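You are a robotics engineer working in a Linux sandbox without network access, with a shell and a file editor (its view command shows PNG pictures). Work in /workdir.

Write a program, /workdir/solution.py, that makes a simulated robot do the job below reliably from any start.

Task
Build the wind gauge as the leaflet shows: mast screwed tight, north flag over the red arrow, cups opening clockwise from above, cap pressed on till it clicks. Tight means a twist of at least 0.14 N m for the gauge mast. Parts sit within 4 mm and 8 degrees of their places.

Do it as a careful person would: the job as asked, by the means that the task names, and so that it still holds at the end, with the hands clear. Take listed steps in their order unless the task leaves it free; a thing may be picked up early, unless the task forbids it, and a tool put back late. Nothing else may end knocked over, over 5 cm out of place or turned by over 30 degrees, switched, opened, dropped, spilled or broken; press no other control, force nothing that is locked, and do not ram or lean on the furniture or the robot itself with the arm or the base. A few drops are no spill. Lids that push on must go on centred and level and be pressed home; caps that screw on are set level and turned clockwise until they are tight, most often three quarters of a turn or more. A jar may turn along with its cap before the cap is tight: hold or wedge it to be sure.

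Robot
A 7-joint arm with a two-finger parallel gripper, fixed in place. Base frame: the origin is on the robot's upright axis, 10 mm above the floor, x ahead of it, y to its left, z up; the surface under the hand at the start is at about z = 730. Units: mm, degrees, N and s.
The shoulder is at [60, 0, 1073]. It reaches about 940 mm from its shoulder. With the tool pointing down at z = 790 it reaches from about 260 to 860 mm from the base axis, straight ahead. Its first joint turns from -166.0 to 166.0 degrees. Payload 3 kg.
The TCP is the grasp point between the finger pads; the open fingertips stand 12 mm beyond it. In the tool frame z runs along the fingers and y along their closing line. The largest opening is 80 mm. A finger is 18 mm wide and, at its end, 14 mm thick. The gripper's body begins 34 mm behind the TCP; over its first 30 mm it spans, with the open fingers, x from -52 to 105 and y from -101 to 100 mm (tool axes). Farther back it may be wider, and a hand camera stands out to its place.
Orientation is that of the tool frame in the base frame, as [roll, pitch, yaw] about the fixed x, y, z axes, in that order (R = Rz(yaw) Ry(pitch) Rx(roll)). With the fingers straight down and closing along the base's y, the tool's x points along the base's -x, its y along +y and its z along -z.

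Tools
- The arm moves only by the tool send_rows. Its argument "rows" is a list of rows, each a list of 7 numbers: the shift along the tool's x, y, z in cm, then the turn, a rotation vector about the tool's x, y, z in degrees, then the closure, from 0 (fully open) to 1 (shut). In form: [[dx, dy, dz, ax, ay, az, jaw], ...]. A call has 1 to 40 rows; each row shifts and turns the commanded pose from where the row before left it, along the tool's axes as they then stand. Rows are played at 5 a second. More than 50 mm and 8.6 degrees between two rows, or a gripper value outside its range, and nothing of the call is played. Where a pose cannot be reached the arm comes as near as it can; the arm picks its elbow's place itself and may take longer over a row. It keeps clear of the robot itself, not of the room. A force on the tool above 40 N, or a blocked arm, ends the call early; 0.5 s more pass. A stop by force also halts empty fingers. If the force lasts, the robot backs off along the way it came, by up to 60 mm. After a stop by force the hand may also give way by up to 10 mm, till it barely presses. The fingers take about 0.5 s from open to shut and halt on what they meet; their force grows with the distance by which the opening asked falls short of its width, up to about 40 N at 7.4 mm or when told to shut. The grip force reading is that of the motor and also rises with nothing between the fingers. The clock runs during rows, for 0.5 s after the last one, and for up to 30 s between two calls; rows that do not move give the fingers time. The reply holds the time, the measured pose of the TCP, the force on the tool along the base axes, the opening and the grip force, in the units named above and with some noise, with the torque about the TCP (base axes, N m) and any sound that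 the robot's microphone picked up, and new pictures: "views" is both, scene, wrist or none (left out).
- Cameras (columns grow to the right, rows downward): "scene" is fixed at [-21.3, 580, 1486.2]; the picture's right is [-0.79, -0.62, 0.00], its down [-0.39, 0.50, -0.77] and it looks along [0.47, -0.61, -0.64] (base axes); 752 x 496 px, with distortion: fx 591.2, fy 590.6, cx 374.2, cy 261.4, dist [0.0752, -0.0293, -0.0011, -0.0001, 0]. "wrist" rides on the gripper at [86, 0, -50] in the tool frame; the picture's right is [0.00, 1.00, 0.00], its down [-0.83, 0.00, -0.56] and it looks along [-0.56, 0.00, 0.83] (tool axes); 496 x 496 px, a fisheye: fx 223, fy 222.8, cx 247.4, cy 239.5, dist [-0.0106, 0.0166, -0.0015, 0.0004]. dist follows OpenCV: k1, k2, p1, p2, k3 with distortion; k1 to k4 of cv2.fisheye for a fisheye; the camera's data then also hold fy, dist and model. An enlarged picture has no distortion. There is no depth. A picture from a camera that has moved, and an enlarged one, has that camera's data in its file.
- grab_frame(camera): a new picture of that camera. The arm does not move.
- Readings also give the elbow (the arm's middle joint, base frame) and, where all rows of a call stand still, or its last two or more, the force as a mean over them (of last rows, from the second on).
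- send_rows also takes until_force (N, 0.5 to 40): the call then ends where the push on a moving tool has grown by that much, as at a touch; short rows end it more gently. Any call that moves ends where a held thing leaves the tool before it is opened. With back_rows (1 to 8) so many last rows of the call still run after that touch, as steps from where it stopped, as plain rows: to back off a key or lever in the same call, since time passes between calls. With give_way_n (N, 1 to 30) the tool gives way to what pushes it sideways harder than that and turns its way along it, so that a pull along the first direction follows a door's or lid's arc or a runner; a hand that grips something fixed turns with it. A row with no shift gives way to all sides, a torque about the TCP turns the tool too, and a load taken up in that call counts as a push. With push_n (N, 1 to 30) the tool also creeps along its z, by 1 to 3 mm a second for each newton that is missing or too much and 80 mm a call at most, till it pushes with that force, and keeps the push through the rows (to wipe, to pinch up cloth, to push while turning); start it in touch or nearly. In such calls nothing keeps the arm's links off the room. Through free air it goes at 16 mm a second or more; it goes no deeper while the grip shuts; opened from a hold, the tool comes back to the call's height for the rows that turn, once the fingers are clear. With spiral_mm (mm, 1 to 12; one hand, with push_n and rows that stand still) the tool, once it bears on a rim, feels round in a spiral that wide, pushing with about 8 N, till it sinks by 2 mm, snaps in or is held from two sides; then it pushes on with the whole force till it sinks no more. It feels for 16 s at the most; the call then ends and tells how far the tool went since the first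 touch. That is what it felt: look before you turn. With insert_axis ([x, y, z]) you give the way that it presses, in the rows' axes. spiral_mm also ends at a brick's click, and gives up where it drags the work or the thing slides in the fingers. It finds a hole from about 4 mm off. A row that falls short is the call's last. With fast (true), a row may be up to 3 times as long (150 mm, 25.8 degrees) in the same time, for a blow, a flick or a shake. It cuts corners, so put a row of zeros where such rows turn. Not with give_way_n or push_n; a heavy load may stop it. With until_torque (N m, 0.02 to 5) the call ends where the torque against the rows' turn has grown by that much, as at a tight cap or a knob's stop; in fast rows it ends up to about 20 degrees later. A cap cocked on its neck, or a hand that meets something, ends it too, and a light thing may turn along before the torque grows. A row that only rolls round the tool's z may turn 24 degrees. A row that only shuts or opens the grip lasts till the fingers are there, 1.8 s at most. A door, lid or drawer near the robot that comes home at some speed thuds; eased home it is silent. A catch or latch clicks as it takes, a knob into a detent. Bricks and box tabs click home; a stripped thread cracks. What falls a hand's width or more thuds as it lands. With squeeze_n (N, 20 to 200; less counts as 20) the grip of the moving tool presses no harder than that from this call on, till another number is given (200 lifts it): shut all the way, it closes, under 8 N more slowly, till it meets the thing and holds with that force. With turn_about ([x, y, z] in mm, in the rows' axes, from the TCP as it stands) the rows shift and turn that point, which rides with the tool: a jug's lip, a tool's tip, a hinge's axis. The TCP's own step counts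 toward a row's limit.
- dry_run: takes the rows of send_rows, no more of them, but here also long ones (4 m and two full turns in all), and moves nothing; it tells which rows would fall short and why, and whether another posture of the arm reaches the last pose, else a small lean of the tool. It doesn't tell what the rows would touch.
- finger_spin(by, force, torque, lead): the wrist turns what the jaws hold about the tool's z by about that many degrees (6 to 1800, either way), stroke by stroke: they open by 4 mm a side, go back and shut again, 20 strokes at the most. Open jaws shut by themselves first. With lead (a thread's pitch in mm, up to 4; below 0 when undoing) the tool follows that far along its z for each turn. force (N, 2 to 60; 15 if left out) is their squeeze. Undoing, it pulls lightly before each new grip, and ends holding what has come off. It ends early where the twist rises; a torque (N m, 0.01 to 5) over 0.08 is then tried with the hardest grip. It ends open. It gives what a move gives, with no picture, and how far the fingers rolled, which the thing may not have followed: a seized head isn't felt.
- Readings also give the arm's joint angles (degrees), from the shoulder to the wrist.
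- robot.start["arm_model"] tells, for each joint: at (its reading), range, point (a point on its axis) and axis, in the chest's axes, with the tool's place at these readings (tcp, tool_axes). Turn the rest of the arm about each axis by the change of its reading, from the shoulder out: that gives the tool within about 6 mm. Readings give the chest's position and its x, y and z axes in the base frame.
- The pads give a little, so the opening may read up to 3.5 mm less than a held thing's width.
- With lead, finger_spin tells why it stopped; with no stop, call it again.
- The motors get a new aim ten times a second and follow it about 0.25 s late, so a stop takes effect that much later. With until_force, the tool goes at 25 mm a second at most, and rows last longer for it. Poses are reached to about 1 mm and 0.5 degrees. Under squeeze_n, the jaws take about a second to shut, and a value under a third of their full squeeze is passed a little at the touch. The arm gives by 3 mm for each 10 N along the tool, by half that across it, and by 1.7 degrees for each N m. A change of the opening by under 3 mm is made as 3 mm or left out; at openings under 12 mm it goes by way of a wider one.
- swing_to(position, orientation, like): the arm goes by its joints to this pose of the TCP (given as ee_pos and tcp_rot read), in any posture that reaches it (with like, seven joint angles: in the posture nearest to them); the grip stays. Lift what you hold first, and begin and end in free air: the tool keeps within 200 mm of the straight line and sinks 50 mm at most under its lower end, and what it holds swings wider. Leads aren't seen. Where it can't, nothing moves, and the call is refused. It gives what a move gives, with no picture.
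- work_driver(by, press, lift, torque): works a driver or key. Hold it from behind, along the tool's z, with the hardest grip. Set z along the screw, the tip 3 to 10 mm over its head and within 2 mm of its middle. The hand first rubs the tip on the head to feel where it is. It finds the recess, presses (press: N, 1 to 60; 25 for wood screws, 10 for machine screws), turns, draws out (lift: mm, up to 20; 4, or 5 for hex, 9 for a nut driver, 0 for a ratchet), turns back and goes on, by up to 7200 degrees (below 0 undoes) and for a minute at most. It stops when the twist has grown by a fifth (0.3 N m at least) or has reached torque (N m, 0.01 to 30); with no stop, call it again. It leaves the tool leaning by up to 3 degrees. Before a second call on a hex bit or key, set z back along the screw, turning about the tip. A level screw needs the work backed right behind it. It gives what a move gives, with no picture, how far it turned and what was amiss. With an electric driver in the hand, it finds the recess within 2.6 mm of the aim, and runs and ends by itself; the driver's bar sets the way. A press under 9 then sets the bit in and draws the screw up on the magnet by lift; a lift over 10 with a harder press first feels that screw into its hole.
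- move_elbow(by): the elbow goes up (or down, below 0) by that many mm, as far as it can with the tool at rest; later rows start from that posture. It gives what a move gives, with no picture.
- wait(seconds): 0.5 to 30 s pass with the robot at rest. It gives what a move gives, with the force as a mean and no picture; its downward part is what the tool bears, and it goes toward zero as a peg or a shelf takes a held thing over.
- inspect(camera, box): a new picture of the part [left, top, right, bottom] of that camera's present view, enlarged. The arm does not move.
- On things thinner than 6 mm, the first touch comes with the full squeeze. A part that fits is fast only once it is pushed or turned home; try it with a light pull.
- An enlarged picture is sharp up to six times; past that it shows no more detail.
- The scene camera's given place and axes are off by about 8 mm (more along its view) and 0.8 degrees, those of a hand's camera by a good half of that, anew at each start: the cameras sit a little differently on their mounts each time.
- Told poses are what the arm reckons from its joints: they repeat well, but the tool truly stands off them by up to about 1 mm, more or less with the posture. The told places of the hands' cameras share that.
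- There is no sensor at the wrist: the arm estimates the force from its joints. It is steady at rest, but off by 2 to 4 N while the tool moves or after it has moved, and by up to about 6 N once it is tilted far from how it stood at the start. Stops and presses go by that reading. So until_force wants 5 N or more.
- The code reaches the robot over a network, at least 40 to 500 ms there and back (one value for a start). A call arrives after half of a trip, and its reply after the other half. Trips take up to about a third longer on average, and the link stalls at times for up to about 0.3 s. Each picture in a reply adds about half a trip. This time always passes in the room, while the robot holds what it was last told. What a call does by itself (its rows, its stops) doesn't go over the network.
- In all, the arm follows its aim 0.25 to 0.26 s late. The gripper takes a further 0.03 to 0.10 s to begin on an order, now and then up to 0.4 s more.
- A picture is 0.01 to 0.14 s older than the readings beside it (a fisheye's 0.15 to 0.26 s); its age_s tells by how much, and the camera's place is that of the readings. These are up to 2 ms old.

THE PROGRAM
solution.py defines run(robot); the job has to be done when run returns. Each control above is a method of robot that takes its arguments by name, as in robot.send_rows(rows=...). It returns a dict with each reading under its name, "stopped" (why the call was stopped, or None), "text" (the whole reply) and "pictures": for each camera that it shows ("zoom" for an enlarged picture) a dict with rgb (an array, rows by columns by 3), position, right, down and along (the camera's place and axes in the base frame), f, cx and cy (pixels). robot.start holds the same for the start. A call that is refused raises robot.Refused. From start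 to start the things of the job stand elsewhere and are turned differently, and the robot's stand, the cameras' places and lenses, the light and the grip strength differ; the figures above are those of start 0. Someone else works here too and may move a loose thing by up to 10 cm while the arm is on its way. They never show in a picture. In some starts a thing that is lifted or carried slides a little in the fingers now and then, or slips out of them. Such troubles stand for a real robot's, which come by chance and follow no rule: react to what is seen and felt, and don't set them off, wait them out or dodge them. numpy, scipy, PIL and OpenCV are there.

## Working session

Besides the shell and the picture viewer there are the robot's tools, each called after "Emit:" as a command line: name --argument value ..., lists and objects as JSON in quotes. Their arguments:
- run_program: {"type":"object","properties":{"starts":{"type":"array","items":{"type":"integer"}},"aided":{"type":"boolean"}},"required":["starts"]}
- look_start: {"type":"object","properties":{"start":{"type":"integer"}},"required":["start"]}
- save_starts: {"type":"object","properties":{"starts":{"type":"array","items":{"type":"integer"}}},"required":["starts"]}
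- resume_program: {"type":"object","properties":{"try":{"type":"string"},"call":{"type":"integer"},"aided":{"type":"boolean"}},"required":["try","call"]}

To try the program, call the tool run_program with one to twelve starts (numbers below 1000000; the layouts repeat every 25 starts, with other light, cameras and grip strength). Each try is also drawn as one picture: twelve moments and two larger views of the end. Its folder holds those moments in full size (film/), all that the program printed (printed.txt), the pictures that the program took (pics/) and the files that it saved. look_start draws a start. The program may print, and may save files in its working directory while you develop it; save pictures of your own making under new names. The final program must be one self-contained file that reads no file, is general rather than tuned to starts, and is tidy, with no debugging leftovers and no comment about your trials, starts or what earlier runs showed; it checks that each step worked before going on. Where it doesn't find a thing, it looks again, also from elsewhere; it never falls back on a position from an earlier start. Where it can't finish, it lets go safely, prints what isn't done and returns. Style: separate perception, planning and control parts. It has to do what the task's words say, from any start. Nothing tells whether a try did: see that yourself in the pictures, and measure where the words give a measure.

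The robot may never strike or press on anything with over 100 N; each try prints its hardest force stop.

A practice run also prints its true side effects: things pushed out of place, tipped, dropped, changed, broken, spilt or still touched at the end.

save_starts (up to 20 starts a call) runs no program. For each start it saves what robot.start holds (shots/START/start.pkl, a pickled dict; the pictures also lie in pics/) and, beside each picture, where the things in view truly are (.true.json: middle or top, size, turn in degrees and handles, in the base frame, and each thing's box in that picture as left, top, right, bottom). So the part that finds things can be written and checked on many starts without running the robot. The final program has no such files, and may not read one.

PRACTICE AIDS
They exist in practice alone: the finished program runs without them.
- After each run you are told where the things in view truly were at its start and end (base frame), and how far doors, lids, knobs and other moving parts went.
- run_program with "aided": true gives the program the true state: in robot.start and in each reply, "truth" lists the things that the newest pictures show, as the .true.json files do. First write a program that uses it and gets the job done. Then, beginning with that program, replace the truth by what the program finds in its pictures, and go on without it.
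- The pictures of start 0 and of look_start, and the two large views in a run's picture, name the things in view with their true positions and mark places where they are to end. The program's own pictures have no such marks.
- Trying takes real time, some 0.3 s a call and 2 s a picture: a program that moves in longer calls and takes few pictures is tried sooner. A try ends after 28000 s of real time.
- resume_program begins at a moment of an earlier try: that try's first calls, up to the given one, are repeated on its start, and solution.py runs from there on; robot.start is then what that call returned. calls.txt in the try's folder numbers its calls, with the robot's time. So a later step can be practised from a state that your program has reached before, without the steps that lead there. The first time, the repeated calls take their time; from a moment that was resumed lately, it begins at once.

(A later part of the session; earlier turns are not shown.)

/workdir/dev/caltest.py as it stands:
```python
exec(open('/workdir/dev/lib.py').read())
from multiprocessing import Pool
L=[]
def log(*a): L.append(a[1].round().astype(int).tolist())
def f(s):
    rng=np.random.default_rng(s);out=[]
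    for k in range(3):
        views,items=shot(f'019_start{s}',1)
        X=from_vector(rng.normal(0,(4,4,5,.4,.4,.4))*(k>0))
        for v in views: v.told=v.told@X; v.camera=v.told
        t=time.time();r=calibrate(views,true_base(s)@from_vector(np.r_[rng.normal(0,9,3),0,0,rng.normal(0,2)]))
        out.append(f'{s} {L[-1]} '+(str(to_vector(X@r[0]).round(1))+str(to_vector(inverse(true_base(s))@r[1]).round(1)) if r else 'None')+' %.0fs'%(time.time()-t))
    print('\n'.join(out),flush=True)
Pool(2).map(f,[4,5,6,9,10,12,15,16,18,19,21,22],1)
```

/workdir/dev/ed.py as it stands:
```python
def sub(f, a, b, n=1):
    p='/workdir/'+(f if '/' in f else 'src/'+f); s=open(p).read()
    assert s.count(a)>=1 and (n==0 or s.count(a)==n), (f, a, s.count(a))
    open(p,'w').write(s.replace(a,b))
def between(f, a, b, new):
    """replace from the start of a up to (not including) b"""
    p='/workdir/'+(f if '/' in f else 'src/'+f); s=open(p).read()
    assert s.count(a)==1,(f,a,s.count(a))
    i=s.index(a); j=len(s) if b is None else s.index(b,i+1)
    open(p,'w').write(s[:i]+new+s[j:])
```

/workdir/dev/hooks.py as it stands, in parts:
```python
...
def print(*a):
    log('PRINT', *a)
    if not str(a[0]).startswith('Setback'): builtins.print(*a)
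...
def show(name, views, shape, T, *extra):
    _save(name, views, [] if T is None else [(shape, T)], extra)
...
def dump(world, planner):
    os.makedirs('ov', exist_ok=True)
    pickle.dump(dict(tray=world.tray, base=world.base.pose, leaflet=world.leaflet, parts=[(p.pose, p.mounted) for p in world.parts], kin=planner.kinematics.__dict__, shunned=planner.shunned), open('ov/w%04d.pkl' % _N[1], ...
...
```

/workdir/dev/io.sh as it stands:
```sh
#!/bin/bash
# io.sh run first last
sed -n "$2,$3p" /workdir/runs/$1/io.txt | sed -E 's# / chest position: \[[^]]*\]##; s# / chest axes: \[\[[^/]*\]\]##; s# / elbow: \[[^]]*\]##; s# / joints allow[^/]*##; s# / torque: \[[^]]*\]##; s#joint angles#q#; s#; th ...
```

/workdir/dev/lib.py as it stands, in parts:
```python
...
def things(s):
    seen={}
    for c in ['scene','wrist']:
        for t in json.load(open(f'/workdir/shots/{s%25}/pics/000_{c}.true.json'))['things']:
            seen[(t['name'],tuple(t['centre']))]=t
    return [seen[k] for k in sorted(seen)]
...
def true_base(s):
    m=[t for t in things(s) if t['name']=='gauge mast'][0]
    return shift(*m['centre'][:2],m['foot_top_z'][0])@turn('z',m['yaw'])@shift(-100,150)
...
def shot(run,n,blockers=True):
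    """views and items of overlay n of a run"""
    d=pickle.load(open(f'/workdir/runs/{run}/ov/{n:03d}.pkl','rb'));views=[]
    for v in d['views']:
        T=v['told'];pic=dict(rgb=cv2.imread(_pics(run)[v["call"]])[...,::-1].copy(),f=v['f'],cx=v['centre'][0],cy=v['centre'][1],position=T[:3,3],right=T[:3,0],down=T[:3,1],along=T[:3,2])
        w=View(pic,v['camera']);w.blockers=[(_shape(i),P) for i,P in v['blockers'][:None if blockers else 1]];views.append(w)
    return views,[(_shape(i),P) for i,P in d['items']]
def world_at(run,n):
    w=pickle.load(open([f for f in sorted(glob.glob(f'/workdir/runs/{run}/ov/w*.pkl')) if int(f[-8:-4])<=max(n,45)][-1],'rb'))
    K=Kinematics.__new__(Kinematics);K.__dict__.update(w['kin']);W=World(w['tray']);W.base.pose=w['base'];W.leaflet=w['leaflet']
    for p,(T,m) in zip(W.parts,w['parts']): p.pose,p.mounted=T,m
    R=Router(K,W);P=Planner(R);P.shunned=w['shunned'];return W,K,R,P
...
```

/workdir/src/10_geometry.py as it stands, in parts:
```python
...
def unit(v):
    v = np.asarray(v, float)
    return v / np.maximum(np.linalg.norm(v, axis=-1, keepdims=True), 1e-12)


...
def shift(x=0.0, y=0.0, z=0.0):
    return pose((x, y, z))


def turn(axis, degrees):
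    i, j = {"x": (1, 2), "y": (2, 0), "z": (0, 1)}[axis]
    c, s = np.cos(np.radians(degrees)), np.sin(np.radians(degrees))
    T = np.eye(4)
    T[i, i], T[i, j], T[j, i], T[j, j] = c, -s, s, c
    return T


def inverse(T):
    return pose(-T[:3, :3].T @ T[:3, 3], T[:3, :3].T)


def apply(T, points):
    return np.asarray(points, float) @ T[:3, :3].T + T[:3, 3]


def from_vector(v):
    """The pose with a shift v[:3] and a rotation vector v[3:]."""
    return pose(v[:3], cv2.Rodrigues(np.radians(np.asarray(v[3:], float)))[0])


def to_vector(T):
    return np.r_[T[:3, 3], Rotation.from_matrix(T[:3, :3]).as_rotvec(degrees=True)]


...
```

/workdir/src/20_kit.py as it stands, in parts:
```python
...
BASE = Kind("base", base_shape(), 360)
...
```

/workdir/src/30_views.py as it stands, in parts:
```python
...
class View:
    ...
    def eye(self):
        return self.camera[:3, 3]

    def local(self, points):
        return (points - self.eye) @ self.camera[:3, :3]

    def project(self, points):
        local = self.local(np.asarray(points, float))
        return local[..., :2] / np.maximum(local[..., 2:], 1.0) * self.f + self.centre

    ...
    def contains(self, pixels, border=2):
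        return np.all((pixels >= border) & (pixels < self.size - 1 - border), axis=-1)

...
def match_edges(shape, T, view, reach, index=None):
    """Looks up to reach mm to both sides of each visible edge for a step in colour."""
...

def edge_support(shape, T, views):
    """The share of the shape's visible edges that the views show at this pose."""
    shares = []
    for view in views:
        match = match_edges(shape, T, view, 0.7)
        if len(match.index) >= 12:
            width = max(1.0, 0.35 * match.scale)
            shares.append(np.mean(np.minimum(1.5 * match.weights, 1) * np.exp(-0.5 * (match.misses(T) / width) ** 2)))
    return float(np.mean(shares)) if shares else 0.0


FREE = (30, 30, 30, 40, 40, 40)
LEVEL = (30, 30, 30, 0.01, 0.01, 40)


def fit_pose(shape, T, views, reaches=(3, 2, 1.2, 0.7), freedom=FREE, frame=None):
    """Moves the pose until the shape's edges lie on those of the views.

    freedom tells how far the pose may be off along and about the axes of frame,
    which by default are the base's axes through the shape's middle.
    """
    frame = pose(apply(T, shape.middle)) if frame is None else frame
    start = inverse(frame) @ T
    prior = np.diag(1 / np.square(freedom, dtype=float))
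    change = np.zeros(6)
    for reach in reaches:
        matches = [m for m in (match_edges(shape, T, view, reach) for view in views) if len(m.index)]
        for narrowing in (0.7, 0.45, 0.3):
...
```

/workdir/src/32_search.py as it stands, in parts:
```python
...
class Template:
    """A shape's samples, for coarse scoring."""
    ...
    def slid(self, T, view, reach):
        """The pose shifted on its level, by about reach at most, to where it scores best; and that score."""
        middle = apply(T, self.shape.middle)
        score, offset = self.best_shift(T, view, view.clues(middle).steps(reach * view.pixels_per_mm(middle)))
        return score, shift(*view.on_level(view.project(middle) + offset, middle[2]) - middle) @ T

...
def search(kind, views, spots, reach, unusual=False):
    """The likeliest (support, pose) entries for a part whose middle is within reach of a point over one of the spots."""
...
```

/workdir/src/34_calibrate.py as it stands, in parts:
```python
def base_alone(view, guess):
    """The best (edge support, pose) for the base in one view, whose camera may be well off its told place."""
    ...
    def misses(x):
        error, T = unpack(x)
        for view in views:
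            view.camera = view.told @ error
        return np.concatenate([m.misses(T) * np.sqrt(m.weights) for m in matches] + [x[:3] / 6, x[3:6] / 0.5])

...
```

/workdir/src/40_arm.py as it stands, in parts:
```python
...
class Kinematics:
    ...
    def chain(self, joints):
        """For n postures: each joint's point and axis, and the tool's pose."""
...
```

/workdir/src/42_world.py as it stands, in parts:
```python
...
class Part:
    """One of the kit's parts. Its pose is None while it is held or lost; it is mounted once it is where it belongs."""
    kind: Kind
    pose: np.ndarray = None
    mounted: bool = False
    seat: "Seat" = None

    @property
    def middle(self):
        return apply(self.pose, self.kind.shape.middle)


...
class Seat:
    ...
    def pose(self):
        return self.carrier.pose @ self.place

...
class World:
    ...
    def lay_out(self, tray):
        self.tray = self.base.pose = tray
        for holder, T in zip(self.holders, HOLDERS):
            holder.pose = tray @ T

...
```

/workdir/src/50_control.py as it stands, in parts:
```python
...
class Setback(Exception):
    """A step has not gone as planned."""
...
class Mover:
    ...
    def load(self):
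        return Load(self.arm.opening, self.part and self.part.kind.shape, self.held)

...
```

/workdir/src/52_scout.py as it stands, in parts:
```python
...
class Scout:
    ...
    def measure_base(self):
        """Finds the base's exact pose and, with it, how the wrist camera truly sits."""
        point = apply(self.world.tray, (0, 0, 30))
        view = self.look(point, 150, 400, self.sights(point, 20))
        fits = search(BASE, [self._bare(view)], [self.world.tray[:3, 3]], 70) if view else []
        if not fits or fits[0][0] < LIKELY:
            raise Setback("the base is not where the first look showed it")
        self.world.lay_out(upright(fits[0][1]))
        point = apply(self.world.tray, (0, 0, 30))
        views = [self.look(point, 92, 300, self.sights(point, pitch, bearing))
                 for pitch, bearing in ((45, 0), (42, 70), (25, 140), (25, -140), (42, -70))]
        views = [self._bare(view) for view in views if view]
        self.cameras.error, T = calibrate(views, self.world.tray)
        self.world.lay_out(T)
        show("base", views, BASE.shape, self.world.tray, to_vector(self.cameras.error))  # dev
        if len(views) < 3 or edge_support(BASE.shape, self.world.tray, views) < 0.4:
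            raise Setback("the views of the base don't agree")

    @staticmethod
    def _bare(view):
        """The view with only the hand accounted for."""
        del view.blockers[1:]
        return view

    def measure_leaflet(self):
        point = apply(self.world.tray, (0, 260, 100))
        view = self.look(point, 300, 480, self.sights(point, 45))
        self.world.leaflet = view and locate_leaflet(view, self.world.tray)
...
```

```bash
cd /workdir && cat > /tmp/t.py <<'EOF'
exec(open('/workdir/dev/lib.py').read())
def log(*a): pass
for s,n in ((21,1),(9,1),(10,3),(4,1),(18,1)):
    views,items=shot(f'019_start{s}',n);B=items[0][1]
    print(s)
    for v in views:
        sc,T=base_alone(v,B)
        T2=fit_pose(BASE.shape,T,[v],(1.5,1,1),FREE)
        T3=fit_pose(BASE.shape,B,[v],(4,3,1.5,1,1),(20,20,20,.01,.01,.01))
        c=lambda T:v.local(apply(T,(0,0,15)))
        print('  %.2f'%sc,(c(T2)-c(B)).round(1),(v.camera[:3,:3].T@to_vector(T2@inverse(B))[3:]).round(2),'| shift only',(c(T3)-c(B)).round(1),'%.2f'%edge_support(BASE.shape,T3,[v]),'f',round(v.f),apply(inverse(B),v.eye).round())
EOF
python3 /tmp/t.py; dev/io.sh 019_start21 1 19 | cut -c1-330
```

```text
21
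  0.74 [-1.   0.5  0.1] [ 0.28 -0.27  0.63] | shift only [-1.2  0.2  0.3] 0.74 f 714 [  27. -199.  244.]
  0.76 [-0.5  0.  -0.7] [-0.34 -0.13  0.19] | shift only [-0.5  0.1 -1.1] 0.72 f 714 [185. -43. 254.]
  0.71 [0.2 0.3 1.3] [ 0.21 -0.28 -0.23] | shift only [0.1 0.1 1.6] 0.68 f 714 [ 62. 103. 299.]
  0.69 [ 0.4 -0.4  1.3] [ 0.61 -0.74 -0.13] | shift only [ 0.5 -0.2  2. ] 0.64 f 716 [-94.  82. 297.]
  0.74 [ 0.8 -1.   0.6] [-0.34 -0.27  0.29] | shift only [ 0.8 -0.7  0.2] 0.66 f 714 [-172.  -85.  252.]
9
  0.82 [-0.4  0.4 -0.4] [ 0.13 -0.01  0.06] | shift only [-0.4  0.3 -0.2] 0.81 f 714 [ -39. -204.  241.]
  0.74 [-0.7 -0.1 -0.3] [-0.11 -0.07 -0.03] | shift only [-0.7 -0.  -0.6] 0.73 f 714 [ 175. -104.  250.]
  0.66 [0.3 0.1 0.8] [-0.08  0.18 -0.08] | shift only [0.3 0.1 0.6] 0.65 f 716 [101.  80. 302.]
  0.72 [ 0.3 -0.4  1.4] [ 0.23  0.07 -0.09] | shift only [ 0.3 -0.3  1.2] 0.70 f 713 [-60. 111. 301.]
  0.78 [ 0.5 -0.2 -0.5] [0.17 0.07 0.03] | shift only [ 0.5 -0.3 -0.4] 0.77 f 714 [-197.  -27.  249.]
10
  0.84 [-0.1 -0.  -0.2] [0.21 0.05 0.05] | shift only [-0.1 -0.  -0. ] 0.82 f 727 [  -2. -190.  267.]
  0.74 [-0.3 -0.1  0.2] [-0.2   0.15  0.16] | shift only [-0.2 -0.  -0.1] 0.72 f 727 [ 186. -101.  246.]
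  0.73 [ 0.   0.8 -0.1] [0.02 0.1  0.06] | shift only [ 0.   0.9 -0.2] 0.73 f 727 [ 84.  65. 296.]
  0.78 [ 0.5 -0.5  2.3] [ 0.35  0.23 -0.07] | shift only [ 0.5 -0.4  1.8] 0.72 f 732 [-74.  66. 293.]
  0.71 [ 0.  0. -1.] [-0.05  0.17 -0.11] | shift only [ 0.1  0.  -0.3] 0.69 f 727 [-182.  -80.  241.]
4
  0.82 [-0.  0.  0.] [ 0.05 -0.1  -0.04] | shift only [-0.   0.   0.1] 0.81 f 716 [  10. -178.  272.]
  0.77 [-0.3 -0.8  1.6] [-0.32 -0.4  -0.11] | shift only [-0.1 -0.  -0.2] 0.84 f 714 [194. -56. 251.]
  0.75 [ 0.1 -0.3  3.2] [-0.51  0.3  -0.17] | shift only [ 0.2 -0.1  2.6] 0.69 f 714 [ 70. 109. 300.]
  0.72 [ 0.4 -0.4  1.2] [0.03 0.25 0.06] | shift only [ 0.3 -0.4  1. ] 0.70 f 713 [-97.  97. 298.]
  0.74 [-0.  -0.1 -0.2] [ 0.18 -0.08 -0.06] | shift only [-0.  -0.1 -0.3] 0.73 f 714 [-194.  -81.  250.]
18
  0.87 [-0.1  0.1 -0.3] [ 0.07 -0.01  0.02] | shift only [-0.1  0.1 -0.3] 0.87 f 714 [  -6. -174.  270.]
  0.78 [ 0.2  0.4 -0.8] [0.05 0.05 0.05] | shift only [ 0.1  0.3 -0.6] 0.79 f 719 [184. -74. 251.]
  0.73 [ 0.1 -0.1  1.2] [-0.15  0.12  0.02] | shift only [ 0.1 -0.   1.1] 0.72 f 714 [ 83.  95. 300.]
  0.72 [ 0.1 -0.9  1.8] [ 0.22  0.1  -0.06] | shift only [ 0.1 -0.8  1.6] 0.70 f 714 [-78. 100. 299.]
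  0.83 [ 0.   0.1 -0.6] [ 0.14  0.07 -0.03] | shift only [ 0.   0.1 -0.5] 0.82 f 714 [-189.  -60.  251.]
1 inspect {'camera': 'scene', 'box': '[0 0 752 496]'} -> 1.02 times; it has an f, cx and cy of its own
2 swing_to {'position': '[432.9 287 1077]', 'orientation': '[158.8 -18.7 142.5]', 'like': '[26.9 -19.2 4.2 142.7 35.7 48 49.7]'} -> t: 3.7 / ee_pos: [433.1, 287.6, 1077.6] / tcp_rot: [159.0, -18.6, 142.6] / force: [-0.4, -0.4, 0.2] / opening: 79.9 / gripper_force: 0.1 / q: [26.6, -19.2, 4.5, 142.5, 35.5, 48.2, 49.8]
3 wait {'seconds': 0.5} -> t: 5.0 / ee_pos: [433.0, 287.3, 1077.1] / tcp_rot: [158.9, -18.7, 142.7] / force: [-0.8, 0.1, 0.1] / mean force: [-0.83, -0.07, 0.06] / opening: 79.9 / gripper_force: 0.1 / q: [26.6, -19.1, 4.4, 142.6, 35.6, 48.2, 49.5]
4 inspect {'camera': 'wrist', 'box': '[167 105 328 264]'} -> 2.55 times; it has an f, cx and cy of its own
5 swing_to {'position': '[379.8 317.5 984.2]', 'orientation': '[-180 25 -135.3]', 'like': '[44.8 -15.8 0 160.3 -0.1 10.5 0.2]'} -> t: 8.2 / ee_pos: [379.8, 317.3, 984.4] / tcp_rot: [-179.9, 25.0, -134.8] / force: [-0.7, -0.1, 0.0] / opening: 79.9 / gripper_force: 0.2 / q: [45.1, -15.8, -0.4, 160.3, -0.2, 10.5, -0.2]
6 wait {'seconds': 0.5} -> t: 9.5 / ee_pos: [379.8, 317.3, 984.5] / tcp_rot: [179.9, 24.9, -135.2] / force: [-0.5, 0.3, 0.0] / mean force: [-0.5, 0.21, -0.08] / opening: 79.9 / gripper_force: 0.0 / q: [45.1, -15.8, -0.4, 160.3, 0.0, 10.6, -0.1]
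7 inspect {'camera': 'wrist', 'box': '[180 118 314 251]'} -> 3.20 times; it has an f, cx and cy of its own
8 swing_to {'position': '[478.4 287.4 985.3]', 'orientation': '[-162 18.1 -39.5]', 'like': '[24.8 -3.3 5.5 139.3 38.4 38.8 -136.6]'} -> t: 14.2 / ee_pos: [478.1, 287.4, 985.3] / tcp_rot: [-162.1, 18.1, -39.5] / force: [-1.3, -1.5, 0.0] / opening: 79.9 / gripper_force: 0.1 / q: [29.5, -3.3, 0.8, 139.3, 37.9, 38.7, -136.2]
9 wait {'seconds': 0.5} -> t: 15.5 / ee_pos: [478.2, 287.4, 985.3] / tcp_rot: [-162.1, 18.1, -39.6] / force: [-1.2, -1.3, 0.1] / mean force: [-1.32, -1.41, 0.0] / opening: 79.9 / gripper_force: 0.0 / q: [29.5, -3.3, 0.8, 139.3, 37.9, 38.7, -136.2]
10 inspect {'camera': 'wrist', 'box': '[180 118 314 250]'} -> 3.20 times; it has an f, cx and cy of its own
11 swing_to {'position': '[514.2 451.4 999.9]', 'orientation': '[160.3 -4 -43.9]', 'like': '[46.5 32.8 -0.7 79.5 -3.5 87.4 -88.8]'} -> t: 18.7 / ee_pos: [514.6, 451.2, 1000.0] / tcp_rot: [160.1, -4.0, -44.1] / force: [-0.1, -1.4, 0.6] / opening: 79.9 / gripper_force: 0.0 / q: [45.0, 33.0, 1.3, 79.2, -4.4, 87.7, -88.0]
12 wait {'seconds': 0.5} -> t: 20.0 / ee_pos: [514.6, 451.2, 1000.1] / tcp_rot: [160.2, -3.9, -44.1] / force: [0.1, -1.3, 0.8] / mean force: [-0.05, -1.34, 0.65] / opening: 79.9 / gripper_force: 0.1 / q: [45.0, 33.0, 1.4, 79.2, -4.3, 87.7, -88.1]
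13 inspect {'camera': 'wrist', 'box': '[180 118 314 250]'} -> 3.20 times; it has an f, cx and cy of its own
14 swing_to {'position': '[420.7 529.2 967.1]', 'orientation': '[156.2 -33.4 -31.7]', 'like': '[67.9 40.7 -4.8 75 -24.7 93.9 -72.8]'} -> t: 22.3 / ee_pos: [420.1, 529.4, 967.2] / tcp_rot: [156.1, -33.7, -31.4] / force: [0.3, -0.8, -0.1] / opening: 79.9 / gripper_force: 0.1 / q: [66.8, 40.7, -3.1, 74.9, -25.9, 94.4, -72.3]
15 wait {'seconds': 0.5} -> t: 23.6 / ee_pos: [420.4, 529.2, 967.2] / tcp_rot: [156.1, -33.6, -31.5] / force: [-0.3, -0.7, 0.1] / mean force: [-0.15, -0.74, 0.08] / opening: 79.9 / gripper_force: 0.0 / q: [66.7, 40.7, -3.1, 74.9, -25.8, 94.4, -72.3]
16 inspect {'camera': 'wrist', 'box': '[180 119 314 251]'} -> 3.21 times; it has an f, cx and cy of its own
17 swing_to {'position': '[362.5 510.7 957.8]', 'orientation': '[-139.6 -5.2 -139.7]', 'like': '[74.3 28.7 -5.7 96.8 -30.2 81.5 38.3]'} -> t: 27.9 / ee_pos: [361.8, 510.7, 957.9] / tcp_rot: [-139.6, -5.1, -139.6] / force: [0.4, -0.7, -1.2] / opening: 79.9 / gripper_force: 0.0 / q: [74.2, 28.6, -5.6, 96.9, -30.3, 81.4, 38.4]
18 wait {'seconds': 0.5} -> t: 29.2 / ee_pos: [362.4, 510.4, 957.8] / tcp_rot: [-139.6, -5.1, -139.6] / force: [0.7, -0.9, -1.5] / mean force: [0.68, -0.71, -1.41] / opening: 79.9 / gripper_force: 0.0 / q: [74.2, 28.6, -5.6, 96.9, -30.3, 81.4, 38.2]
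19 inspect {'camera': 'wrist', 'box': '[180 118 314 250]'} -> 3.20 times; it has an f, cx and cy of its own
```

```bash
cd /workdir; cat > dev/kin.py <<'EOF'
exec(open('/workdir/dev/lib.py').read())
import re
def log(*a): pass
def joints(run):
    J={};q=None
    for l in open(f'runs/{run}/io.txt'):
        m=re.search(r'joint angles: (\[[^]]*\])',l)
        if m:q=np.array(eval(m.group(1)))
        J[int(l.split()[0])]=q
    return J
def gather(s):
    run=f'019_start{s}';J=joints(run)
    last=min(int(l.split()[0]) for l in open(f'runs/{run}/io.txt') if 'finger_spin' in l)
    W,K,R,P=world_at(run,last);B=W.tray;obs=[]
    for l in open(f'runs/{run}/log.txt'):
        if ' #' in l and int(l.split()[0])<last:
            n=int(l.split('#')[1].split()[0]);views,_=shot(run,n)
            calls=[v['call'] for v in pickle.load(open(f'runs/{run}/ov/{n:03d}.pkl','rb'))['views']]
            for v,c in zip(views,calls):
                v.blockers=[b for b in v.blockers if b[0] is not BASE.shape]
                if v.contains(v.project(apply(B,BASE.shape.solids[0].corners))).mean()>.7:
                    sc,T=base_alone(v,B)
                    if sc>.55: obs.append((v,J[c],match_edges(BASE.shape,T,v,1.0),c,l.split()[3]))
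    return K,B,obs
def solve(K,B,obs,mode):
    def un(x): return from_vector(x[:6]),B@from_vector(np.r_[x[6:9],0,0,x[9]])
    Q=np.array([o[1] for o in obs]);T0=K.chain(Q)[2]
    def res(x,split=False):
        E,T=un(x)
        if mode=='joint': D=[a@inverse(b) for a,b in zip(K.chain(Q+x[10:17])[2],T0)]
        elif mode=='jointshift': D=[shift(*(a-b)[:3,3]) for a,b in zip(K.chain(Q+x[10:17])[2],T0)]
        elif mode=='free': D=[shift(*x[10+3*k:13+3*k]*8) for k in range(len(obs))]
        else: D=[np.eye(4)]*len(obs)
        for o,d in zip(obs,D): o[0].camera=d@o[0].told@E
        r=[o[2].misses(T)*np.sqrt(o[2].weights) for o in obs]
        return r if split else np.concatenate(r+[x[:3]/6,x[3:6]/.5,x[10:]/.05])
    x=least_squares(res,np.zeros(10+max(7,3*len(obs)*(mode=='free'))),loss='soft_l1',f_scale=.7).x
    print(mode,x[:6].round(1),x[6:10].round(1),x[10:17].round(2) if 'joint' in mode else '','%.3f'%np.mean([np.abs(r).mean() for r in res(x,True)]))
    return x
if __name__=='__main__':
  for s in map(int,sys.argv[1:]):
    K,B,obs=gather(s);print(s,len(obs),[o[3] for o in obs])
    for m in ('none','joint','jointshift','free'): x=solve(K,B,obs,m)
EOF
python3 dev/kin.py 21 9 10 4
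```

```text
21 52 [7, 10, 13, 16, 19, 28, 31, 34, 70, 73, 76, 91, 94, 97, 142, 145, 148, 163, 166, 169, 229, 232, 235, 250, 253, 256, 334, 340, 359, 365, 381, 384, 417, 420, 423, 426, 435, 438, 454, 454, 460, 460, 466, 466, 472, 472, 478, 478, 489, 492, 495, 498]
none [-1.9  1.1 12.7  0.6 -0.   0.2] [-0.4 -0.3  0.2  1.1]  0.740
joint [-1.8  0.5 12.   0.4 -0.1  0.4] [ 0.2 -0.7  0.8  1. ] [ 0.    0.02  0.04 -0.02 -0.16  0.11 -0.07] 0.615
jointshift [-2.1  0.7 12.4  0.5  0.   0.2] [-1.1 -0.4  1.4  1.1] [ 0.41 -0.12 -0.21  0.03 -0.54  0.04  0.  ] 0.636
free [-2.   0.7 12.1  0.6 -0.   0.4] [-0.1 -0.3 -0.1  0.9]  0.436
9 22 [7, 10, 13, 16, 19, 28, 31, 34, 54, 114, 117, 144, 147, 162, 165, 176, 181, 181, 192, 195, 198, 201]
none [ 4.1  1.6 -1.1 -0.2 -0.3  0.3] [-0.1  0.3  0.   0.2]  0.702
joint [ 3.7  1.4 -1.1 -0.2 -0.3  0.5] [ 0.4 -0.  -0.9  0.1] [ 0.    0.09  0.02  0.03 -0.12 -0.04  0.01] 0.577
jointshift [ 3.4  1.5 -1.1 -0.2 -0.2  0.4] [-0.   0.  -1.1  0.1] [ 0.09  0.08 -0.04  0.1  -0.27 -0.06  0.  ] 0.592
free [ 3.9  1.1 -1.1 -0.2 -0.3  0.5] [-0.1  0.4 -0.2  0. ]  0.511
10 27 [7, 10, 13, 16, 19, 25, 28, 31, 43, 46, 49, 55, 64, 67, 70, 96, 119, 122, 149, 152, 158, 167, 170, 186, 186, 197, 201]
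none [ 5.9 -2.2 10.7 -0.   0.5  0.2] [-0.3 -0.3 -0.1  0.4]  0.796
joint [ 5.6 -2.3 10.6 -0.   0.5  0.2] [0.6 0.4 0.3 0.3] [-0.    0.01 -0.01 -0.08 -0.14  0.04  0.05] 0.660
jointshift [ 5.5 -1.7 10.3  0.   0.5  0.3] [ 1.5 -0.1 -0.8  0.2] [-0.18  0.17  0.01 -0.08 -0.1   0.09  0.  ] 0.647
free [ 6.9 -1.8 10.7  0.   0.3  0.4] [-0.3 -0.1 -0.2  0. ]  0.530
4 20 [7, 10, 13, 16, 19, 28, 31, 34, 93, 96, 124, 127, 130, 142, 145, 161, 161, 172, 176, 182]
none [ -1.3   5.4 -11.1  -0.1  -0.3   0.2] [ 0.  -0.   0.2 -0.1]  0.671
joint [ -1.8   5.1 -10.6  -0.1  -0.2   0.2] [ 0.8  1.1  1.2 -0.1] [-0.   -0.17 -0.05  0.02 -0.08 -0.04 -0.  ] 0.586
jointshift [ -1.5   5.5 -10.8  -0.   -0.3   0.3] [ 1.9  0.8 -0.2 -0.2] [-0.26  0.05  0.08 -0.05 -0.   -0.07 -0.  ] 0.573
free [ -0.9   6.  -11.1   0.   -0.4   0.4] [ 0.1 -0.   0.1 -0.3]  0.454
```

```bash
cd /workdir && cat > /tmp/t.py <<'EOF'
__name__='x'
exec(open('/workdir/dev/kin.py').read())
from multiprocessing import Pool
def obs_of(s):
    f=f'/tmp/obs{s}.pkl'
    if not os.path.exists(f):
        K,B,obs=gather(s);out=[]
        for v,q,m,c,name in obs:
            T=fit_pose(BASE.shape,base_alone(v,B)[1],[v],(1.5,1,1),FREE)
            out.append((v.told,inverse(v.camera)@T,c,name))
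        pickle.dump((B,out),open(f,'wb'))
    return pickle.load(open(f,'rb'))
def cal(B,obs,sig=(.5,.5,1.5,.3,.3,.12)):
    def un(x): return from_vector(x[:6]),B@from_vector(np.r_[x[6:9],0,0,x[9]])
    def res(x):
        E,T=un(x);r=[]
        for told,M,*_ in obs:
            P=inverse(told@E)@T
            r.append(np.r_[apply(P,(0,0,15))-apply(M,(0,0,15)),to_vector(P@inverse(M))[3:]]/sig)
        return np.concatenate(r+[x[:3]/6,x[3:6]/.4])
    r=least_squares(res,np.zeros(10),loss='soft_l1');return r.x,(r.fun[:-6].reshape(-1,6)*sig)
for s in [4,5,6,9,10,12,15,16,18,19,21,22]:
    B,obs=obs_of(s)
    ref,r=cal(B,obs)
    first=obs[:5];sur=[o for o in obs if o[3]=='stock'][:3]
    print(s,len(obs),ref.round(1),'res',np.median(np.abs(r),0).round(2)*1.5);print('    5:',(cal(B,first)[0]-ref).round(1),' 7:',(cal(B,first+sur[::2])[0]-ref).round(1),flush=True)
EOF
python3 /tmp/t.py
```

```text
Traceback (most recent call last):
  File "/tmp/t.py", line 2, in <module>
    exec(open('/workdir/dev/kin.py').read())
    ~~~~^^^^^^^^^^^^^^^^^^^^^^^^^^^^^^^^^^^^
  File "<string>", line 1, in <module>
  File "<string>", line 3, in <module>
  File "/workdir/src/42_world.py", line 43, in <module>
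    @dataclass(eq=False)
     ~~~~~~~~~^^^^^^^^^^
AttributeError: 'NoneType' object has no attribute '__dict__'. Did you mean: '__dir__'?
```

```bash
cd /workdir && sed -i 's/seat: "Seat" = None/seat: object = None/' src/42_world.py && python3 /tmp/t.py
```

```text
4 20 [ -1.2   5.8 -11.3  -0.   -0.3   0.3   0.3   0.1   0.1  -0.2] res [0.43 0.3  1.44 0.15 0.39 0.11]
    5: [ 0.2  0.5  0.1  0.1 -0.1  0.1 -0.3  0.   0.1 -0.1]  7: [-0.7  0.5  0.   0.1  0.1 -0.1 -0.1  0.3  0.   0.2]
5 20 [ 0.6  4.3 -0.9 -0.2 -0.2  0.1  0.1  0.1  0.3 -0.1] res [0.18 0.32 2.03 0.27 0.26 0.06]
    5: [-0.1  0.2  0.3  0.1 -0.   0.   0.1  0.1  0.1 -0. ]  7: [-0.3 -0.2  0.  -0.   0.1 -0.  -0.1  0.   0.1 -0. ]
6 20 [ 1.7 -2.5 -1.6  0.3 -0.2  0.6 -0.1  0.   0.1  0. ] res [0.15 0.38 0.85 0.24 0.11 0.06]
    5: [ 0.1  0.2  0.5  0.1 -0.  -0.1  0.1  0.1 -0.1  0.1]  7: [-0.1 -0.2  0.3 -0.   0.  -0.  -0.1  0.1 -0.  -0. ]
9 22 [ 3.5  1.  -1.7 -0.3 -0.2  0.4 -0.1  0.5  0.2  0.2] res [0.55 0.43 1.27 0.35 0.38 0.09]
    5: [ 0.3  0.4  0.2  0.1 -0.1 -0.   0.3 -0.5  0.   0. ]  7: [-0.2  0.2 -0.2  0.   0.  -0.   0.  -0.2  0.3 -0. ]
10 27 [ 6.4 -2.1  9.9 -0.1  0.4  0.2 -0.3 -0.2  0.3  0.3] res [0.35 0.45 1.52 0.29 0.2  0.12]
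    5: [ 0.7  0.1  0.   0.1 -0.2  0.1  0.3 -0.1 -0.2 -0.2]  7: [-0.5 -0.1 -0.3 -0.   0.1 -0.1 -0.   0.  -0.   0.1]
12 28 [10.3 -2.9  5.3  0.2  0.3 -0.   0.   0.2 -0.1 -0.1] res [0.2  0.29 0.87 0.32 0.17 0.12]
    5: [ 0.3  0.9  0.1  0.2 -0.1  0.1  0.1 -0.  -0.1 -0. ]  7: [-0.2  0.3  0.1  0.1  0.   0.  -0.   0.  -0.1 -0. ]
15 27 [ 2.1 -0.7 -1.2 -0.   0.4 -0.  -0.1  0.1  0.2 -0.3] res [0.26 0.35 2.16 0.21 0.32 0.11]
    5: [ 0.6  0.5  1.   0.2 -0.1 -0.   0.1  0.1 -0.3  0.1]  7: [ 0.4 -0.3  0.4  0.  -0.1 -0.   0.   0.2 -0.3  0. ]
16 21 [ 4.2  3.3  0.9  0.1  0.1  0.1 -0.1  0.2  0.3  0.3] res [0.36 0.54 1.58 0.22 0.17 0.15]
    5: [ 0.9 -0.4  0.6 -0.  -0.2 -0.   0.2 -0.2  0.  -0. ]  7: [ 0.5 -0.6 -0.1 -0.1 -0.1 -0.1 -0.1 -0.1  0.2 -0. ]
18 24 [-0.3  0.6  1.3  0.2 -0.1  0.2  0.3  0.1 -0.  -0.1] res [0.21 0.46 1.62 0.26 0.18 0.08]
    5: [ 0.4 -0.5  0.1 -0.1 -0.  -0.1 -0.1 -0.1  0.2  0.1]  7: [ 0.2 -0.6 -0.4 -0.1 -0.  -0.1 -0.2 -0.1  0.3  0.1]
19 31 [-1.3 -1.   5.3  0.2  0.3 -0.   0.   0.5  0.3  0.3] res [0.24 0.55 0.78 0.33 0.24 0.15]
    5: [ 1.8 -0.5  0.6 -0.  -0.3  0.  -0.  -0.5 -0.2 -0. ]  7: [ 0.8  0.   0.4  0.1 -0.1 -0.  -0.  -0.2 -0.   0. ]
21 52 [-2.6  1.7 11.3  0.7  0.1  0.2 -0.3 -0.3  0.2  1.1] res [0.35 0.68 1.5  0.42 0.39 0.2 ]
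    5: [-0.  -1.1 -0.3 -0.1  0.1  0.2  0.6 -0.3  0.1 -0.1]  7: [-0.5 -1.1  0.1 -0.   0.   0.1  1.   0.1 -0.4 -0.1]
22 19 [ 4.   1.8  2.  -0.  -0.2 -0.3 -0.   0.2  0.4  0. ] res [0.22 0.43 1.72 0.14 0.11 0.06]
    5: [ 0.1 -0.1  0.8  0.1 -0.1  0.1  0.  -0.1 -0.4 -0. ]  7: [-0.3 -0.9  0.1 -0.1  0.   0.  -0.   0.1 -0.3 -0. ]
```

```bash
cd /workdir && cat > src/34_calibrate.py <<'EOF'


def base_alone(view, guess):
    """The best (edge support, pose) for the base in one view, whose camera may be well off its told place."""
    template, sight = Template(BASE.shape), unit(view.eye - guess[:3, 3])
    poses = [template.slid(shift(*sight * nearer) @ guess @ turn("z", yaw), view, 45)[1]
             for nearer in range(-30, 31, 10) for yaw in (-3, 0, 3)]
    poses = [fit_pose(BASE.shape, T, [view], (6, 4, 2.5, 1.5, 1), (12, 12, 12, 1, 1, 3)) for T in poses]
    return max(((edge_support(BASE.shape, T, [view]), T) for T in poses), key=lambda fit: fit[0])


def calibrate(views, base):
    """From views of the base: the error of the wrist camera's told mount and the base's pose. None if they disagree."""
    scatter = np.array([0.5, 0.5, 1.5, 0.3, 0.3, 0.12])
    plate = shift(z=15)

    def unpack(x):
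        return from_vector(x[:6]), base @ from_vector(np.r_[x[6:9], 0, 0, x[9]])

    def misses(x):
        error, T = unpack(x)
        pairs = [(inverse(told @ error) @ T @ plate, seen) for told, seen in sightings]
        return np.array([np.r_[(A - B)[:3, 3], to_vector(A @ inverse(B))[3:]] for A, B in pairs]) / scatter

    fits = [base_alone(view, base) for view in views]
    sightings = [(view.told, inverse(view.camera) @ T @ plate) for view, (score, T) in zip(views, fits) if score > 0.45]
    while len(sightings) >= 3:
        x = least_squares(lambda x: np.r_[misses(x).ravel(), x[:3] / 6, x[3:6] / 0.4], np.zeros(10), loss="soft_l1").x
        worst = np.abs(misses(x)).max(axis=1)
        log("calibrate", np.array([fit[0] * 100 for fit in fits]), worst)  # dev
        if worst.max() < 6:
            return unpack(x)
        del sightings[worst.argmax()]
    return None
EOF
python3 - <<'EOF'
exec(open('dev/ed.py').read())
between('52_scout.py','        self.cameras.error, T = calibrate(','    @staticmethod\n    def _bare','''        result = calibrate(views, self.world.tray)
        if result is None:
            raise Setback("the views of the base don't agree")
        self.cameras.error = result[0]
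        self.world.lay_out(result[1])
        for view in views: view.camera = view.told @ result[0]  # dev
        show("base", views, BASE.shape, self.world.tray, to_vector(self.cameras.error))  # dev

''')
sub('dev/caltest.py',"L.append(a[1].round().astype(int).tolist())","L.append(a[2].round(1).tolist())")
EOF
python3 dev/caltest.py | awk 'NR%3!=0'
```

```text
4 [0.3, 0.7, 1.8, 0.5, 0.5] [ -0.9   5.6 -10.7  -0.   -0.4   0.2][ 0.4 -1.3  0.2  0.   0.   0.1] 2s
4 [0.4, 1.1, 1.8, 0.7, 0.8] [ -0.2   6.1 -10.7   0.1  -0.6   0.4][ 0.4 -1.3  0.2  0.   0.  -0.2] 2s
5 [0.8, 0.5, 0.7, 1.3, 0.7] [ 0.4  4.5 -0.5 -0.2 -0.2  0.1][-1.4  0.   0.3  0.   0.   0.5] 2s
5 [0.9, 0.5, 0.6, 1.1, 0.9] [ 0.3  4.8 -0.6 -0.1 -0.2  0. ][-1.4  0.1  0.3  0.   0.   0.6] 2s
6 [0.7, 1.2, 0.4, 1.0, 1.2] [ 1.4 -1.9 -1.6  0.4 -0.2  0.6][-0.5 -0.1 -1.   0.   0.   0.4] 2s
6 [0.5, 0.8, 0.6, 1.4, 0.7] [ 2.  -2.3 -1.2  0.4 -0.3  0.6][-0.6 -0.2 -0.7  0.   0.   0.4] 2s
9 [0.7, 1.4, 0.6, 0.9, 1.5] [ 3.7  1.5 -1.5 -0.2 -0.3  0.3][-0.5  0.3  0.7  0.   0.   0.1] 2s
9 [0.8, 1.3, 0.6, 1.0, 1.5] [ 3.5  2.1 -1.4 -0.1 -0.2  0.3][-0.5  0.3  0.7  0.   0.   0.1] 2s
10 [0.8, 1.2, 1.6, 1.4, 1.3] [ 7.  -1.7  9.7  0.   0.2  0.4][ 0.6  0.1 -0.6  0.   0.  -0.7] 2s
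10 [0.8, 1.1, 1.8, 1.1, 1.0] [ 7.1 -2.   9.7 -0.   0.2  0.3][ 0.6  0.  -0.7  0.   0.  -0.5] 2s
12 [0.5, 0.8, 0.5, 1.4, 0.6] [10.9 -2.6  5.6  0.3  0.2 -0.1][-1.1 -1.  -0.   0.   0.   0.4] 2s
12 [0.8, 1.2, 0.6, 1.1, 1.0] [10.9 -2.   5.3  0.4  0.2  0.1][-1.1 -0.9 -0.2  0.   0.   0.2] 2s
15 [0.5, 0.6, 0.7, 0.9, 0.7] [ 2.9 -0.4 -0.   0.1  0.3 -0.1][-0.6  0.2  0.3  0.   0.   0.4] 2s
15 [0.8, 1.1, 0.6, 0.6, 0.8] [ 2.7 -0.2 -0.1  0.1  0.3  0. ][-0.6  0.3  0.2  0.   0.   0.2] 2s
16 [0.6, 1.3, 0.8, 0.9, 1.0] [ 4.7  3.5  1.2  0.1 -0.1  0.1][ 0.2 -0.5 -0.4  0.   0.   0.1] 2s
16 [0.7, 1.3, 0.8, 0.9, 1.0] [ 4.6  3.9  1.3  0.2 -0.   0.2][ 0.2 -0.5 -0.4  0.   0.   0.1] 2s
18 [0.4, 0.7, 0.8, 1.3, 0.6] [ 0.   0.1  1.4  0.1 -0.1  0.1][-0.6 -0.  -0.   0.   0.   0.2] 2s
18 [0.8, 1.3, 0.6, 0.9, 1.0] [-0.7  0.8  0.9  0.2 -0.   0.2][-0.6  0.3  0.1  0.   0.   0.1] 2s
19 [0.6, 0.9, 1.4, 1.0, 0.9] [ 0.4 -1.5  5.9  0.2 -0.  -0. ][-1.1 -1.8 -0.7  0.   0.   0.4] 2s
19 [0.5, 0.9, 2.0, 0.8, 0.6] [-0.3 -1.6  5.6  0.2  0.1 -0. ][-1.  -1.8 -0.7  0.   0.   0.3] 2s
21 [1.5, 1.2, 1.9, 0.7, 3.7] [-2.2  0.2 11.1  0.5  0.1  0.2][-1.1 -0.5  0.   0.   0.   0.6] 2s
21 [2.5, 1.2, 1.9, 0.8, 4.0] [-2.9  0.2 10.3  0.4  0.3  0.4][-1.1 -0.4  0.2  0.   0.   0.4] 2s
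22 [0.8, 0.6, 0.8, 0.9, 0.7] [ 4.   1.8  2.6  0.1 -0.2 -0.2][-1.1 -0.8 -0.2  0.   0.   0.3] 2s
22 [0.8, 0.5, 0.9, 1.0, 0.6] [ 3.8  2.1  2.9  0.1 -0.2 -0.2][-1.1 -0.8 -0.2  0.   0.   0.4] 2s
```

```bash
cd /workdir && python3 - <<'EOF'
exec(open('dev/ed.py').read())
sub('30_views.py','''def edge_support(shape, T, views):
    """The share of the shape's visible edges that the views show at this pose."""
    shares = []
    for view in views:
        match = match_edges(shape, T, view, 0.7)
        if len(match.index) >= 12:
            width = max(1.0, 0.35 * match.scale)
            shares.append(np.mean(np.minimum(1.5 * match.weights, 1) * np.exp(-0.5 * (match.misses(T) / width) ** 2)))
    return float(np.mean(shares)) if shares else 0.0


FREE = (30, 30, 30, 40, 40, 40)
LEVEL = (30, 30, 30, 0.01, 0.01, 40)
''','''FREE = (30, 30, 30, 40, 40, 40)
LEVEL = (30, 30, 30, 0.01, 0.01, 40)
ARM_ERROR = (0.5, 0.5, 0.5, 0.01, 0.01, 0.01)


def edge_support(shape, T, views):
    """The share of the shape's visible edges that the views show at this pose, give or take the arm's own error."""
    shares = []
    for view in views:
        P = fit_pose(shape, T, [view], (1.2,), ARM_ERROR) if len(views) > 1 else T
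        match = match_edges(shape, P, view, 0.7)
        if len(match.index) >= 12:
            width = max(1.0, 0.35 * match.scale)
            shares.append(np.mean(np.minimum(1.5 * match.weights, 1) * np.exp(-0.5 * (match.misses(P) / width) ** 2)))
    return float(np.mean(shares)) if shares else 0.0
''')
EOF
cat >> dev/lib.py <<'EOF'
def log(*a): pass
def recal(run):
    f=f'/tmp/recal_{run}.pkl'
    if not os.path.exists(f):
        views,_=shot(run,1)
        for v in views: v.camera=v.told
        pickle.dump(calibrate(views,true_base(int(run.split('start')[1]))),open(f,'wb'))
    return pickle.load(open(f,'rb'))
EOF
python3 - <<'EOF'
exec(open('/workdir/dev/lib.py').read())
out=[]
for s in range(25):
    B=true_base(s)
    for t in things(s):
        p=apply(inverse(B),t['centre']);d=np.linalg.norm(np.maximum([abs(p[0])-436,max(p[1]-120,-210-p[1])],0))
        if d>0: out.append((round(d),s,t['name'],p.round().tolist()))
for o in sorted(out): print(o)
EOF
```

```text
(0, 18, 'wind cup', [436.0, -128.0, 11.0])
(1, 16, 'wind cup', [437.0, -106.0, 11.0])
(2, 15, 'wind cup', [438.0, -151.0, 11.0])
(3, 19, 'wind cup', [439.0, -21.0, 11.0])
(4, 15, 'wind cup', [393.0, -214.0, 10.0])
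(6, 4, 'compass cross', [-442.0, 19.0, 7.0])
(7, 15, 'compass cross', [-443.0, 31.0, 7.0])
(7, 22, 'compass cross', [-443.0, 28.0, 7.0])
(8, 20, 'compass cross', [-444.0, 22.0, 7.0])
(9, 14, 'wind cup', [410.0, 129.0, 18.0])
(9, 24, 'wind cup', [340.0, 129.0, 26.0])
(10, 14, 'north flag', [446.0, -42.0, 4.0])
(12, 11, 'east flag', [-49.0, 132.0, 18.0])
(12, 19, 'south flag', [448.0, 91.0, 17.0])
(14, 0, 'wind cup', [384.0, 134.0, 16.0])
(18, 22, 'north flag', [454.0, -127.0, 17.0])
(23, 9, 'wind cup', [459.0, -51.0, 7.0])
(26, 17, 'east flag', [119.0, 146.0, -2.0])
(28, 6, 'spacer sleeve', [-126.0, 148.0, 20.0])
(28, 7, 'wind cup', [180.0, 148.0, 8.0])
(31, 8, 'spacer sleeve', [-43.0, 151.0, 20.0])
(33, 23, 'wind cup', [469.0, 72.0, 2.0])
(34, 2, 'wind cup', [470.0, -62.0, 2.0])
(35, 21, 'wind cup', [471.0, -57.0, 2.0])
(41, 3, 'east flag', [111.0, 161.0, -4.0])
(42, 14, 'east flag', [143.0, 162.0, -3.0])
(47, 13, 'north flag', [405.0, 167.0, -1.0])
(54, 8, 'wind cup', [490.0, -88.0, 2.0])
```

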